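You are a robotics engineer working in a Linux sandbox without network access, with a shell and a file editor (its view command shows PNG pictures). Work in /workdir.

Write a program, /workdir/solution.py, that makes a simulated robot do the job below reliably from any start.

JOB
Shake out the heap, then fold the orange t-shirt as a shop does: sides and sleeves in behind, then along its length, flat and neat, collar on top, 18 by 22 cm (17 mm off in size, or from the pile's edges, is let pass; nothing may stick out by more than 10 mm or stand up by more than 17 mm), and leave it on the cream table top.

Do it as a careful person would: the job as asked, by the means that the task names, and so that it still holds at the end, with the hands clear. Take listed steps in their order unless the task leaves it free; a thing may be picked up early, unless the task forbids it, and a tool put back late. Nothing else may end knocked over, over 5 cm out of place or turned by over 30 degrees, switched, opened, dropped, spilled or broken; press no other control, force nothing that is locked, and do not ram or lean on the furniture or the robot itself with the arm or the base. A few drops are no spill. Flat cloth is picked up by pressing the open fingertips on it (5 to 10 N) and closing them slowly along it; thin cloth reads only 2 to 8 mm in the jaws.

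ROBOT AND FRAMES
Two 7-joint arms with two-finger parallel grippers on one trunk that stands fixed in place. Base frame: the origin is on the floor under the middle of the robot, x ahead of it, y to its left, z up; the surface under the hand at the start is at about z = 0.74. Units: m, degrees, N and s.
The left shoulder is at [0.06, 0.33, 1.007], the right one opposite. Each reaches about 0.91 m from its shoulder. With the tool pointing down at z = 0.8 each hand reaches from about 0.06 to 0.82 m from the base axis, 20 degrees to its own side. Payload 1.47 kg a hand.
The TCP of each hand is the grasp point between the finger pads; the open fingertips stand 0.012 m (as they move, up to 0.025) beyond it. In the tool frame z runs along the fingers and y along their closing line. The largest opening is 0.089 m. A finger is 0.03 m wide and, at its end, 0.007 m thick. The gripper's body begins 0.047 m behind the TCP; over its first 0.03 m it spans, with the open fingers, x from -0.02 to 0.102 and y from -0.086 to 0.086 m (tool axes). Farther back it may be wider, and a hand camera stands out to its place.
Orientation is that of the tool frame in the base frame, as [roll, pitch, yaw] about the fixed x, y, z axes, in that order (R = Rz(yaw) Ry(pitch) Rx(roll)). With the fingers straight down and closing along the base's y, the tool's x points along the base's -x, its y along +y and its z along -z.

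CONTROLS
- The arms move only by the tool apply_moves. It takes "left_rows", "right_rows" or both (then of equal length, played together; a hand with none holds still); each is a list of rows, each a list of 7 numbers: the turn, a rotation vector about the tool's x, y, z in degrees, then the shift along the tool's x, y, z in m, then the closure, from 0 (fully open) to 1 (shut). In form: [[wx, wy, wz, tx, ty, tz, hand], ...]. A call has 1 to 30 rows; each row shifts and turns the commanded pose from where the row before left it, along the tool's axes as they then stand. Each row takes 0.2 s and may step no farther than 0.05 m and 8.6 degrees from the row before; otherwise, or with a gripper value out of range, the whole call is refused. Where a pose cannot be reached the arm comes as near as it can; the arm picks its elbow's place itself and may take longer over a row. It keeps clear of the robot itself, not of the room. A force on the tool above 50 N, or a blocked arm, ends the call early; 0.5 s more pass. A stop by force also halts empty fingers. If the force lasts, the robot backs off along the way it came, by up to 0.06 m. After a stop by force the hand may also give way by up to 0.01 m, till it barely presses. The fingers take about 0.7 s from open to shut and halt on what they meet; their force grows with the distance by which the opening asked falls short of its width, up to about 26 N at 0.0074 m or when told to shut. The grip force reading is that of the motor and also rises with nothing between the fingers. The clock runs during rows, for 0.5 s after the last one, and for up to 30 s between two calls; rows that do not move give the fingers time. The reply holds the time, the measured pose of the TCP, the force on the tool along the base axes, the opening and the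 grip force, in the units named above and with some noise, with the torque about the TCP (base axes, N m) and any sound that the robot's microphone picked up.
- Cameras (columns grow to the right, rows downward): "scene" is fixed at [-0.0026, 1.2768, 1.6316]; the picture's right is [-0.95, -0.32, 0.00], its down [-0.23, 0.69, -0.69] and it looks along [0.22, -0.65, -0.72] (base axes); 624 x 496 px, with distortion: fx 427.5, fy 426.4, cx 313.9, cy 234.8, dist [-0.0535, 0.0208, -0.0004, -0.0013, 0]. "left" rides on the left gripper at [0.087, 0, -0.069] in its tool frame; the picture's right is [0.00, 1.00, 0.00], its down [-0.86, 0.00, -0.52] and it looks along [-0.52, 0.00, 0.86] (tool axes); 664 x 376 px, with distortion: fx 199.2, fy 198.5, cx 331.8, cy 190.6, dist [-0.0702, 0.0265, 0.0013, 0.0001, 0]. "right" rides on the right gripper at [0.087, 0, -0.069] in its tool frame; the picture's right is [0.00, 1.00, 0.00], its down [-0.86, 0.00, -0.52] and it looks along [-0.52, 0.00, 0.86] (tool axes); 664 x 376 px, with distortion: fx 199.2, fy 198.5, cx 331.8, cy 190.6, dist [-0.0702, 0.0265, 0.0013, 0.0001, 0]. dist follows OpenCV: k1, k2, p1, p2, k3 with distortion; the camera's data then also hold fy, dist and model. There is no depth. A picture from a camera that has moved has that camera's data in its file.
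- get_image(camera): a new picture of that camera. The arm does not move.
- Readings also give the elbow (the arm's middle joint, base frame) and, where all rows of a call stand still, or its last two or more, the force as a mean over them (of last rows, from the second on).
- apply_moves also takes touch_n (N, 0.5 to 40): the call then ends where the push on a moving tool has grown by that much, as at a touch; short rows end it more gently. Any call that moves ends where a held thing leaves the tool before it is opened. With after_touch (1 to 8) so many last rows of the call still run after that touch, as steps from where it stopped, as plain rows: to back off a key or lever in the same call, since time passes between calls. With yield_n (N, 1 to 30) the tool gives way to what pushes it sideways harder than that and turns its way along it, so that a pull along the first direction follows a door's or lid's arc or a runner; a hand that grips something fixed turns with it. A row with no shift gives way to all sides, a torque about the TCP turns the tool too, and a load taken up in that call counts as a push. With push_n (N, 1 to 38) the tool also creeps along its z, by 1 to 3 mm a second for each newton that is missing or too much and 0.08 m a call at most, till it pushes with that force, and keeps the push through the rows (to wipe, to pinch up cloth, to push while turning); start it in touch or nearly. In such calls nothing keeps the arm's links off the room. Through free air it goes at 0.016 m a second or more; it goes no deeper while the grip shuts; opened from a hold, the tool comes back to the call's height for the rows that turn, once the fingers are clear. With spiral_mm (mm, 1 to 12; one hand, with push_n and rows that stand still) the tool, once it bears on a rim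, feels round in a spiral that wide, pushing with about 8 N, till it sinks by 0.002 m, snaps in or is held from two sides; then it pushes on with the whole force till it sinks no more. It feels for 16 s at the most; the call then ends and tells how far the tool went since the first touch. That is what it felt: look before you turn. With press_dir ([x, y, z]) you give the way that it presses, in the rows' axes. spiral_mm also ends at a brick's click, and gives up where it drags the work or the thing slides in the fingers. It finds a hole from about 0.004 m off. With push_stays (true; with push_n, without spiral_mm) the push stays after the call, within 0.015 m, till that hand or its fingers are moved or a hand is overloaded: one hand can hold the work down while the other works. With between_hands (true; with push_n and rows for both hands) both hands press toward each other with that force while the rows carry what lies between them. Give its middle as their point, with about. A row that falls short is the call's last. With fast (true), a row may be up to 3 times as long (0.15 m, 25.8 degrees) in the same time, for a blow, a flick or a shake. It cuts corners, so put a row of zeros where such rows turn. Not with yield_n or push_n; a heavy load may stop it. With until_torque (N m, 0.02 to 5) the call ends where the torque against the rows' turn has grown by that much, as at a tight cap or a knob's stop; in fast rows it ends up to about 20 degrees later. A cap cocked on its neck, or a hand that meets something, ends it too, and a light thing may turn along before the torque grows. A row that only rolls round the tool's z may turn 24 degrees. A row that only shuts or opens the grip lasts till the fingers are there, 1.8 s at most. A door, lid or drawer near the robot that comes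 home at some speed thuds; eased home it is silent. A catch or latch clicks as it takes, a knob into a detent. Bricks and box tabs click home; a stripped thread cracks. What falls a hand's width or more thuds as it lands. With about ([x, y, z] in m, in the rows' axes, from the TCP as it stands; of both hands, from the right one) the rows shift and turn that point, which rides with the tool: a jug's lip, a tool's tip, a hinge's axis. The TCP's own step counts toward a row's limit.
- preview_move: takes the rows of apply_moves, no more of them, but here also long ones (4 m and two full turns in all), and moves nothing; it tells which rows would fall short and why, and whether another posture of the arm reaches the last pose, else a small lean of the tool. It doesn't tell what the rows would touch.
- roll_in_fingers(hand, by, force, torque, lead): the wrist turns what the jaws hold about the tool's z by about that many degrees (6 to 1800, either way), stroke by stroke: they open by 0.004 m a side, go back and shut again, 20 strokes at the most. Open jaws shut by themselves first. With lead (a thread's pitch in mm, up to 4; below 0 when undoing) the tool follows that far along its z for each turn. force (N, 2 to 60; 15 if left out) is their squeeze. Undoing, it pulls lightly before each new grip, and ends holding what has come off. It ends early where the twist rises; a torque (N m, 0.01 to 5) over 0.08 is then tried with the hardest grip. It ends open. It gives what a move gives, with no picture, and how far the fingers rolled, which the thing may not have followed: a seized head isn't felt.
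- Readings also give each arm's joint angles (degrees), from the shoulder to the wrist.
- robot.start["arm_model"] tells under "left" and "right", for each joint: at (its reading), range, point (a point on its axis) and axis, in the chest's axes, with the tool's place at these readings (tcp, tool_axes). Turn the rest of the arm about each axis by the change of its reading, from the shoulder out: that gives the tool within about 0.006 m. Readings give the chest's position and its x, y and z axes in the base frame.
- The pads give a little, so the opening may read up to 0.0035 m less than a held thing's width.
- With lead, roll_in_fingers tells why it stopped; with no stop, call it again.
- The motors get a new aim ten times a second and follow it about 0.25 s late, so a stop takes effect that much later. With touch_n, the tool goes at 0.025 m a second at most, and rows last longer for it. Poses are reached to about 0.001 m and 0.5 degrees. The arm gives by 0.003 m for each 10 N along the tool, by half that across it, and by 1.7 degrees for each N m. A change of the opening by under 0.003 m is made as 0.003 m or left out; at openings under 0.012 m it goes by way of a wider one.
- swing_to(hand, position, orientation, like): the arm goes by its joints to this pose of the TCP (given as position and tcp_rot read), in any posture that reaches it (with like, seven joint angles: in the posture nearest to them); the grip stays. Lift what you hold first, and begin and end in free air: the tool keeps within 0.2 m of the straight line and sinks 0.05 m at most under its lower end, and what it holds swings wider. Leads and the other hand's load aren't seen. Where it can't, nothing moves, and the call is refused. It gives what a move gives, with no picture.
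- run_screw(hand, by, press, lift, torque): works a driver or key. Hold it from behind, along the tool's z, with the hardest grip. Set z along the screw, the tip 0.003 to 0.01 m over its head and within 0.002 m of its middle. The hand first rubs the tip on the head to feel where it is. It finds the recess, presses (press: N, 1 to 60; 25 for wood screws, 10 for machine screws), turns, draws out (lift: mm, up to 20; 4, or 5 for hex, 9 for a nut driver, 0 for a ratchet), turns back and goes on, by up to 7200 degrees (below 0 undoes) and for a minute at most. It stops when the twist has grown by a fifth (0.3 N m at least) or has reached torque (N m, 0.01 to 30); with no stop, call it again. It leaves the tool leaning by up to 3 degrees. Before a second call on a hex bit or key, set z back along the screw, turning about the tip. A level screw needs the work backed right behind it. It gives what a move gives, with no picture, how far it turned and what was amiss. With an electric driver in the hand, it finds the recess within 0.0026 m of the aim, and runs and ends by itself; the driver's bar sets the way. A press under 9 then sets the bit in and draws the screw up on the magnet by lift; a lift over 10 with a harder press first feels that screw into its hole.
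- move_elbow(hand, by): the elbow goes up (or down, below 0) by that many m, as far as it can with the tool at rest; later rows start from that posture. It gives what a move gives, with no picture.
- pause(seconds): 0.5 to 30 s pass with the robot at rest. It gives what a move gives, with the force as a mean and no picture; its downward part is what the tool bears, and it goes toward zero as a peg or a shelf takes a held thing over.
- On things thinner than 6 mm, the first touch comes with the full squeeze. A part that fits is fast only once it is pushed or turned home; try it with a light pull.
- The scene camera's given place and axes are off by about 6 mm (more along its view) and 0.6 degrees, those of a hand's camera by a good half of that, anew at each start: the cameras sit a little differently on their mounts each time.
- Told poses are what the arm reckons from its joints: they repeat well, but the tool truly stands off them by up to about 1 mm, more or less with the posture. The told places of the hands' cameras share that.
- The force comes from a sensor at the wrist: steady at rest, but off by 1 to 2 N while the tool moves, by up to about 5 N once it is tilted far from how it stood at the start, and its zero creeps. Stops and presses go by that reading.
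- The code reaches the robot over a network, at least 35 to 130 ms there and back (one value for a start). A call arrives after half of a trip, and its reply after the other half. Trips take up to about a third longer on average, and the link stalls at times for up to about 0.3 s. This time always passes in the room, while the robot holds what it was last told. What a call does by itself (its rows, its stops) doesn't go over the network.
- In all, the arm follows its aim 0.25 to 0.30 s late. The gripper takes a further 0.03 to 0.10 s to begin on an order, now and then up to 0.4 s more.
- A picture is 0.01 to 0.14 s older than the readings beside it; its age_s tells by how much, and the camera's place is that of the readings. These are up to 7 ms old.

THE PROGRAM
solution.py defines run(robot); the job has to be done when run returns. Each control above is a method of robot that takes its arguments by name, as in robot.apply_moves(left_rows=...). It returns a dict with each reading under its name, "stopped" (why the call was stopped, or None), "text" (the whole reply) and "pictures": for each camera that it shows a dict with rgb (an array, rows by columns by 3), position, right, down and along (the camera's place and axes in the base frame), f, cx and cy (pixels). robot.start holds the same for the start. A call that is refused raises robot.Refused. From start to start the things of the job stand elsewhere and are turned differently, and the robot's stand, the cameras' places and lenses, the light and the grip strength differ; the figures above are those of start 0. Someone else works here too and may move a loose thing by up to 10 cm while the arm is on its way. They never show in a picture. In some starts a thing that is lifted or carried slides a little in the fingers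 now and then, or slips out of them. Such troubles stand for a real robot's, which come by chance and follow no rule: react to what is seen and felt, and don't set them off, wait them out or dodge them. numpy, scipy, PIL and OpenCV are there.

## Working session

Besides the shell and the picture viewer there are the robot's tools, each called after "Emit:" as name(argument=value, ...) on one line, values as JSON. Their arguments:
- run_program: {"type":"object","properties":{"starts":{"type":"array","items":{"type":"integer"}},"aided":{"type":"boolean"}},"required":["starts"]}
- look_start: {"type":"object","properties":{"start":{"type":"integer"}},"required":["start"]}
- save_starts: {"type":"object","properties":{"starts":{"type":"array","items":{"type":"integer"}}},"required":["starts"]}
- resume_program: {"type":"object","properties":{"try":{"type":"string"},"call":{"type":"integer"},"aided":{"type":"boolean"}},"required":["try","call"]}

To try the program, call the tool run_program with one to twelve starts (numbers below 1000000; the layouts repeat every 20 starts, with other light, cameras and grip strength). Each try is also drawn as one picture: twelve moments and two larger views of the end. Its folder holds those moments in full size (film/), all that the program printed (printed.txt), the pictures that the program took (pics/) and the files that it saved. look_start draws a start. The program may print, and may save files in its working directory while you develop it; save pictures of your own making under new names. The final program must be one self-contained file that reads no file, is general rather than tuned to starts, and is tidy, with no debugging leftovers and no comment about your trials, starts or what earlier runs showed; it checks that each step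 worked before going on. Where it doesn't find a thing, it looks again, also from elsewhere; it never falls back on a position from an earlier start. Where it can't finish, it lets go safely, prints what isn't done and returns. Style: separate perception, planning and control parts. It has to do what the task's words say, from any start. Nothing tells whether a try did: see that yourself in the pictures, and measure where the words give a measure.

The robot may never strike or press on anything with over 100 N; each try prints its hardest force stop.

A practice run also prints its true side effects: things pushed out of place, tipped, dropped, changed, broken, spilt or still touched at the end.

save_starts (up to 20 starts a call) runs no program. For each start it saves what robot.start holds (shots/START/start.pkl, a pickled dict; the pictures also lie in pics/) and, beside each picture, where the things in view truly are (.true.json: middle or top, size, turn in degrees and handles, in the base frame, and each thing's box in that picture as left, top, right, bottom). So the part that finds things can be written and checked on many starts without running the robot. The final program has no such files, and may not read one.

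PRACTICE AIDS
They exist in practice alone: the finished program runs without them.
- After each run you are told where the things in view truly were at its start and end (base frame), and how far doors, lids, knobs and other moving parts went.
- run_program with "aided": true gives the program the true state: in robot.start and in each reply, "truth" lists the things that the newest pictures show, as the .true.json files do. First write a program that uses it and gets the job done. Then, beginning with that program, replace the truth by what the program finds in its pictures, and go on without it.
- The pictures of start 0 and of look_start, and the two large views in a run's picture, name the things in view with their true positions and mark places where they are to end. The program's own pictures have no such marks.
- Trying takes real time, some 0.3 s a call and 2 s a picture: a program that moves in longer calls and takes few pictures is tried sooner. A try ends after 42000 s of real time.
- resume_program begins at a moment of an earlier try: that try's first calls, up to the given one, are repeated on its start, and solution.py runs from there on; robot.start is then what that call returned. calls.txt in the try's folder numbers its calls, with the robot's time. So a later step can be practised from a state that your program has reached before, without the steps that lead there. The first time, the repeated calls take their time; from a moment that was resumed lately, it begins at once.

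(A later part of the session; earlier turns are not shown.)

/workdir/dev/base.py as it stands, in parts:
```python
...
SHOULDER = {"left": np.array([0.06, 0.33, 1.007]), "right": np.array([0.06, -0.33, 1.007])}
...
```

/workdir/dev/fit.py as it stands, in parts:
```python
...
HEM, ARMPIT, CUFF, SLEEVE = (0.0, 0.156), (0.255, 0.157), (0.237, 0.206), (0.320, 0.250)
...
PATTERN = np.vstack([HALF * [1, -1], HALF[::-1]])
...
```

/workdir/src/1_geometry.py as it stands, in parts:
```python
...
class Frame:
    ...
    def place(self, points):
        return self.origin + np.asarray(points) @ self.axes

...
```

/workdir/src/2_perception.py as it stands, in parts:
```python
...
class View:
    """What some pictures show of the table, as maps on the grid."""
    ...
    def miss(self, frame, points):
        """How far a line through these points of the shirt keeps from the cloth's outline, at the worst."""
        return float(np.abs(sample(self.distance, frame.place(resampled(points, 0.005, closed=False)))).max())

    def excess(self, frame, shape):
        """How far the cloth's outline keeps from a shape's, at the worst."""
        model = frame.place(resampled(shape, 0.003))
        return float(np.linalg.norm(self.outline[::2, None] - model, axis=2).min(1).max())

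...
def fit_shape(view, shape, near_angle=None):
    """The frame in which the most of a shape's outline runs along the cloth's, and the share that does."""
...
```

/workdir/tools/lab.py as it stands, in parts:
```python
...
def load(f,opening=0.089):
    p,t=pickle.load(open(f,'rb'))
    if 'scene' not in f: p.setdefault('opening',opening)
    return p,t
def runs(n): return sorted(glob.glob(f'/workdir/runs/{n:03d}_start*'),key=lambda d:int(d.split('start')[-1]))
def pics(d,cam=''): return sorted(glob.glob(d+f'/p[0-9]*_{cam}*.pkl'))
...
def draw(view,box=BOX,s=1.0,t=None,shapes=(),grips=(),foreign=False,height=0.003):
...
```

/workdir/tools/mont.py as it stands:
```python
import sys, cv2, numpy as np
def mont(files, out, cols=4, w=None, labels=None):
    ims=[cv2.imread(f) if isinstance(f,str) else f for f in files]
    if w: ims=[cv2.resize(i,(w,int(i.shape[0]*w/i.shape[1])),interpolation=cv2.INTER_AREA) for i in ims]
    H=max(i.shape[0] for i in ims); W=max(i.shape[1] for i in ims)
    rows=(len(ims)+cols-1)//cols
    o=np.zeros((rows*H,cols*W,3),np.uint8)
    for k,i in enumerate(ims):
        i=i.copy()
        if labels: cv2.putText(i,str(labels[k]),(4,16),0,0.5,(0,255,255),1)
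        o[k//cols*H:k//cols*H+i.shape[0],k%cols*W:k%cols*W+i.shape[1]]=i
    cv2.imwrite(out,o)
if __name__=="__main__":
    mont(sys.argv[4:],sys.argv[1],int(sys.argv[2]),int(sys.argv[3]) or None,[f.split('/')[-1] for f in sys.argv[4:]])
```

View /workdir/tmp/a.png

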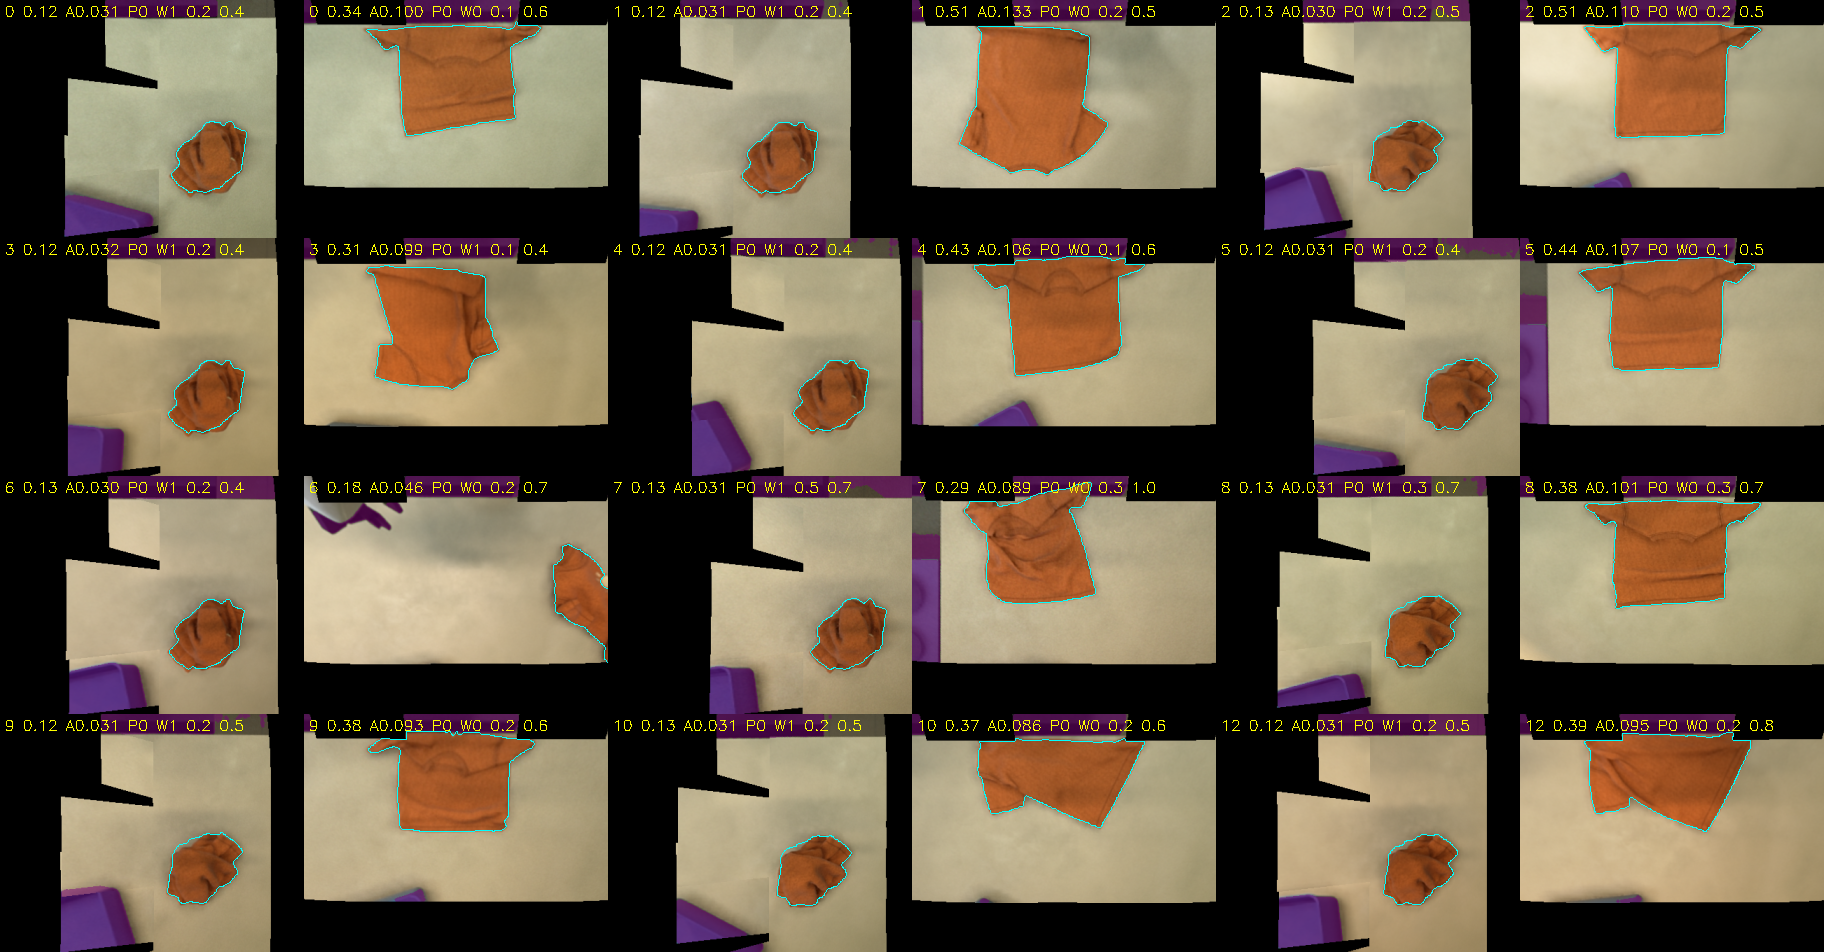

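```bash
cd /workdir; python3 - <<'E'
exec(open('/workdir/tools/lab.py').read())
sets=[]
for n in (7,8,9,10,11,12,13,14,15):
    for d in runs(n):
        ps=pics(d,'left')
        if ps: sets.append((f'{n}',ps[-2:] if len(ps)>1 and int(ps[-1].split('/')[-1][1:4])-int(ps[-2].split('/')[-1][1:4])<=2 else ps[-1:]))
for k,f in ((2,'p029'),(4,'p042'),(5,'p029'),(8,'p029'),(9,'p042'),(7,'p042'),(10,'p042'),(1,'p028'),(1,'p043'),(3,'p043'),(2,'p044')):
    sets.append((f'6/{k}',[f'runs/006_start{k}/{f}_left.pkl']))
ims=[];lab=[]
for name,fs in sets:
    L=[load(f) for f in fs]; v=View([l[0] for l in L]); fr,sc=fit_shape(v,PATTERN)
    m=lambda pts,s=1: round(1000*v.miss(fr,np.array(pts)*[1,s]))
    print(name,f'{sc:.2f} A{v.area/0.1445:.2f} P{int(v.shows_print)} ang{fr.angle%360:.0f} hem',m([(0,-.1),(0,.1)]),'collar',m([(0.41,-.09),NECK*[1,-1],NAPE*[1,-1],NAPE,NECK,(0.41,.09)]),
      *[f"| s{s:+d} seam {m([HEM+[0.05,0],ARMPIT-[0.03,0]],s)} hemc {m([HEM-[0,0.05],HEM,HEM+[0.05,0]],s)} slv {m([(CUFF+SLEEVE)/2,SLEEVE,(SLEEVE+SHOULDER)/2],s)} sh {m([(SLEEVE+3*SHOULDER)/4,SHOULDER,(SHOULDER+NECK)/2],s)}" for s in (1,-1)],'exc',round(1000*v.excess(fr,PATTERN)))
    ims.append(draw(v,s=0.7,shapes=[fr.place(PATTERN)],t=L[-1][1])); lab.append(name)
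mont(ims,'tmp/a.png',5,None,lab)
x,y=PATTERN.T; print(0.5*abs(np.dot(x,np.roll(y,1))-np.dot(y,np.roll(x,1))))
E
```

```text
7 0.19 A0.37 P0 ang82 hem 291 collar 7 | s+1 seam 234 hemc 290 slv 19 sh 3 | s-1 seam 211 hemc 262 slv 41 sh 32 exc 142
8 0.22 A0.35 P0 ang84 hem 280 collar 18 | s+1 seam 221 hemc 275 slv 12 sh 3 | s-1 seam 203 hemc 252 slv 61 sh 9 exc 140
9 0.27 A0.68 P1 ang142 hem 3 collar 125 | s+1 seam 14 hemc 6 slv 92 sh 137 | s-1 seam 23 hemc 29 slv 128 sh 59 exc 134
10 0.33 A0.76 P1 ang79 hem 33 collar 6 | s+1 seam 59 hemc 30 slv 157 sh 67 | s-1 seam 25 hemc 35 slv 15 sh 4 exc 88
11 0.29 A0.79 P1 ang66 hem 21 collar 84 | s+1 seam 4 hemc 13 slv 26 sh 67 | s-1 seam 22 hemc 53 slv 60 sh 44 exc 76
12 0.27 A0.48 P1 ang124 hem 47 collar 48 | s+1 seam 99 hemc 85 slv 97 sh 56 | s-1 seam 2 hemc 5 slv 29 sh 5 exc 156
13 0.27 A0.53 P1 ang121 hem 48 collar 59 | s+1 seam 103 hemc 78 slv 108 sh 62 | s-1 seam 2 hemc 7 slv 36 sh 4 exc 156
14 0.79 A1.00 P0 ang71 hem 4 collar 6 | s+1 seam 3 hemc 8 slv 7 sh 3 | s-1 seam 4 hemc 5 slv 5 sh 4 exc 13
15 0.46 A0.74 P0 ang78 hem 17 collar 6 | s+1 seam 77 hemc 72 slv 151 sh 57 | s-1 seam 3 hemc 7 slv 15 sh 5 exc 85
6/2 0.47 A0.71 P0 ang38 hem 81 collar 6 | s+1 seam 89 hemc 86 slv 14 sh 4 | s-1 seam 5 hemc 24 slv 7 sh 5 exc 139
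6/4 0.35 A0.70 P1 ang46 hem 44 collar 7 | s+1 seam 76 hemc 53 slv 49 sh 6 | s-1 seam 24 hemc 41 slv 6 sh 3 exc 123
6/5 0.44 A0.72 P0 ang40 hem 79 collar 4 | s+1 seam 83 hemc 81 slv 15 sh 2 | s-1 seam 6 hemc 17 slv 17 sh 3 exc 137
6/8 0.38 A0.69 P0 ang38 hem 72 collar 9 | s+1 seam 75 hemc 69 slv 24 sh 6 | s-1 seam 5 hemc 43 slv 18 sh 6 exc 142
6/9 0.41 A0.71 P1 ang324 hem 47 collar 5 | s+1 seam 5 hemc 42 slv 36 sh 7 | s-1 seam 72 hemc 61 slv 18 sh 4 exc 129
6/7 0.41 A0.59 P1 ang316 hem 73 collar 4 | s+1 seam 8 hemc 49 slv 6 sh 1 | s-1 seam 79 hemc 75 slv 73 sh 1 exc 156
6/10 0.37 A0.60 P0 ang245 hem 4 collar 75 | s+1 seam 2 hemc 9 slv 11 sh 13 | s-1 seam 78 hemc 45 slv 73 sh 73 exc 150
6/1 0.40 A0.66 P1 ang181 hem 3 collar 62 | s+1 seam 8 hemc 8 slv 69 sh 56 | s-1 seam 6 hemc 6 slv 87 sh 51 exc 155
6/1 0.51 A0.92 P0 ang357 hem 7 collar 9 | s+1 seam 7 hemc 19 slv 43 sh 9 | s-1 seam 1 hemc 10 slv 57 sh 7 exc 51
6/3 0.31 A0.68 P0 ang20 hem 87 collar 55 | s+1 seam 94 hemc 99 slv 134 sh 51 | s-1 seam 6 hemc 29 slv 4 sh 3 exc 100
6/2 0.51 A0.76 P0 ang180 hem 5 collar 69 | s+1 seam 4 hemc 5 slv 42 sh 69 | s-1 seam 4 hemc 10 slv 39 sh 67 exc 100
0.144291
```

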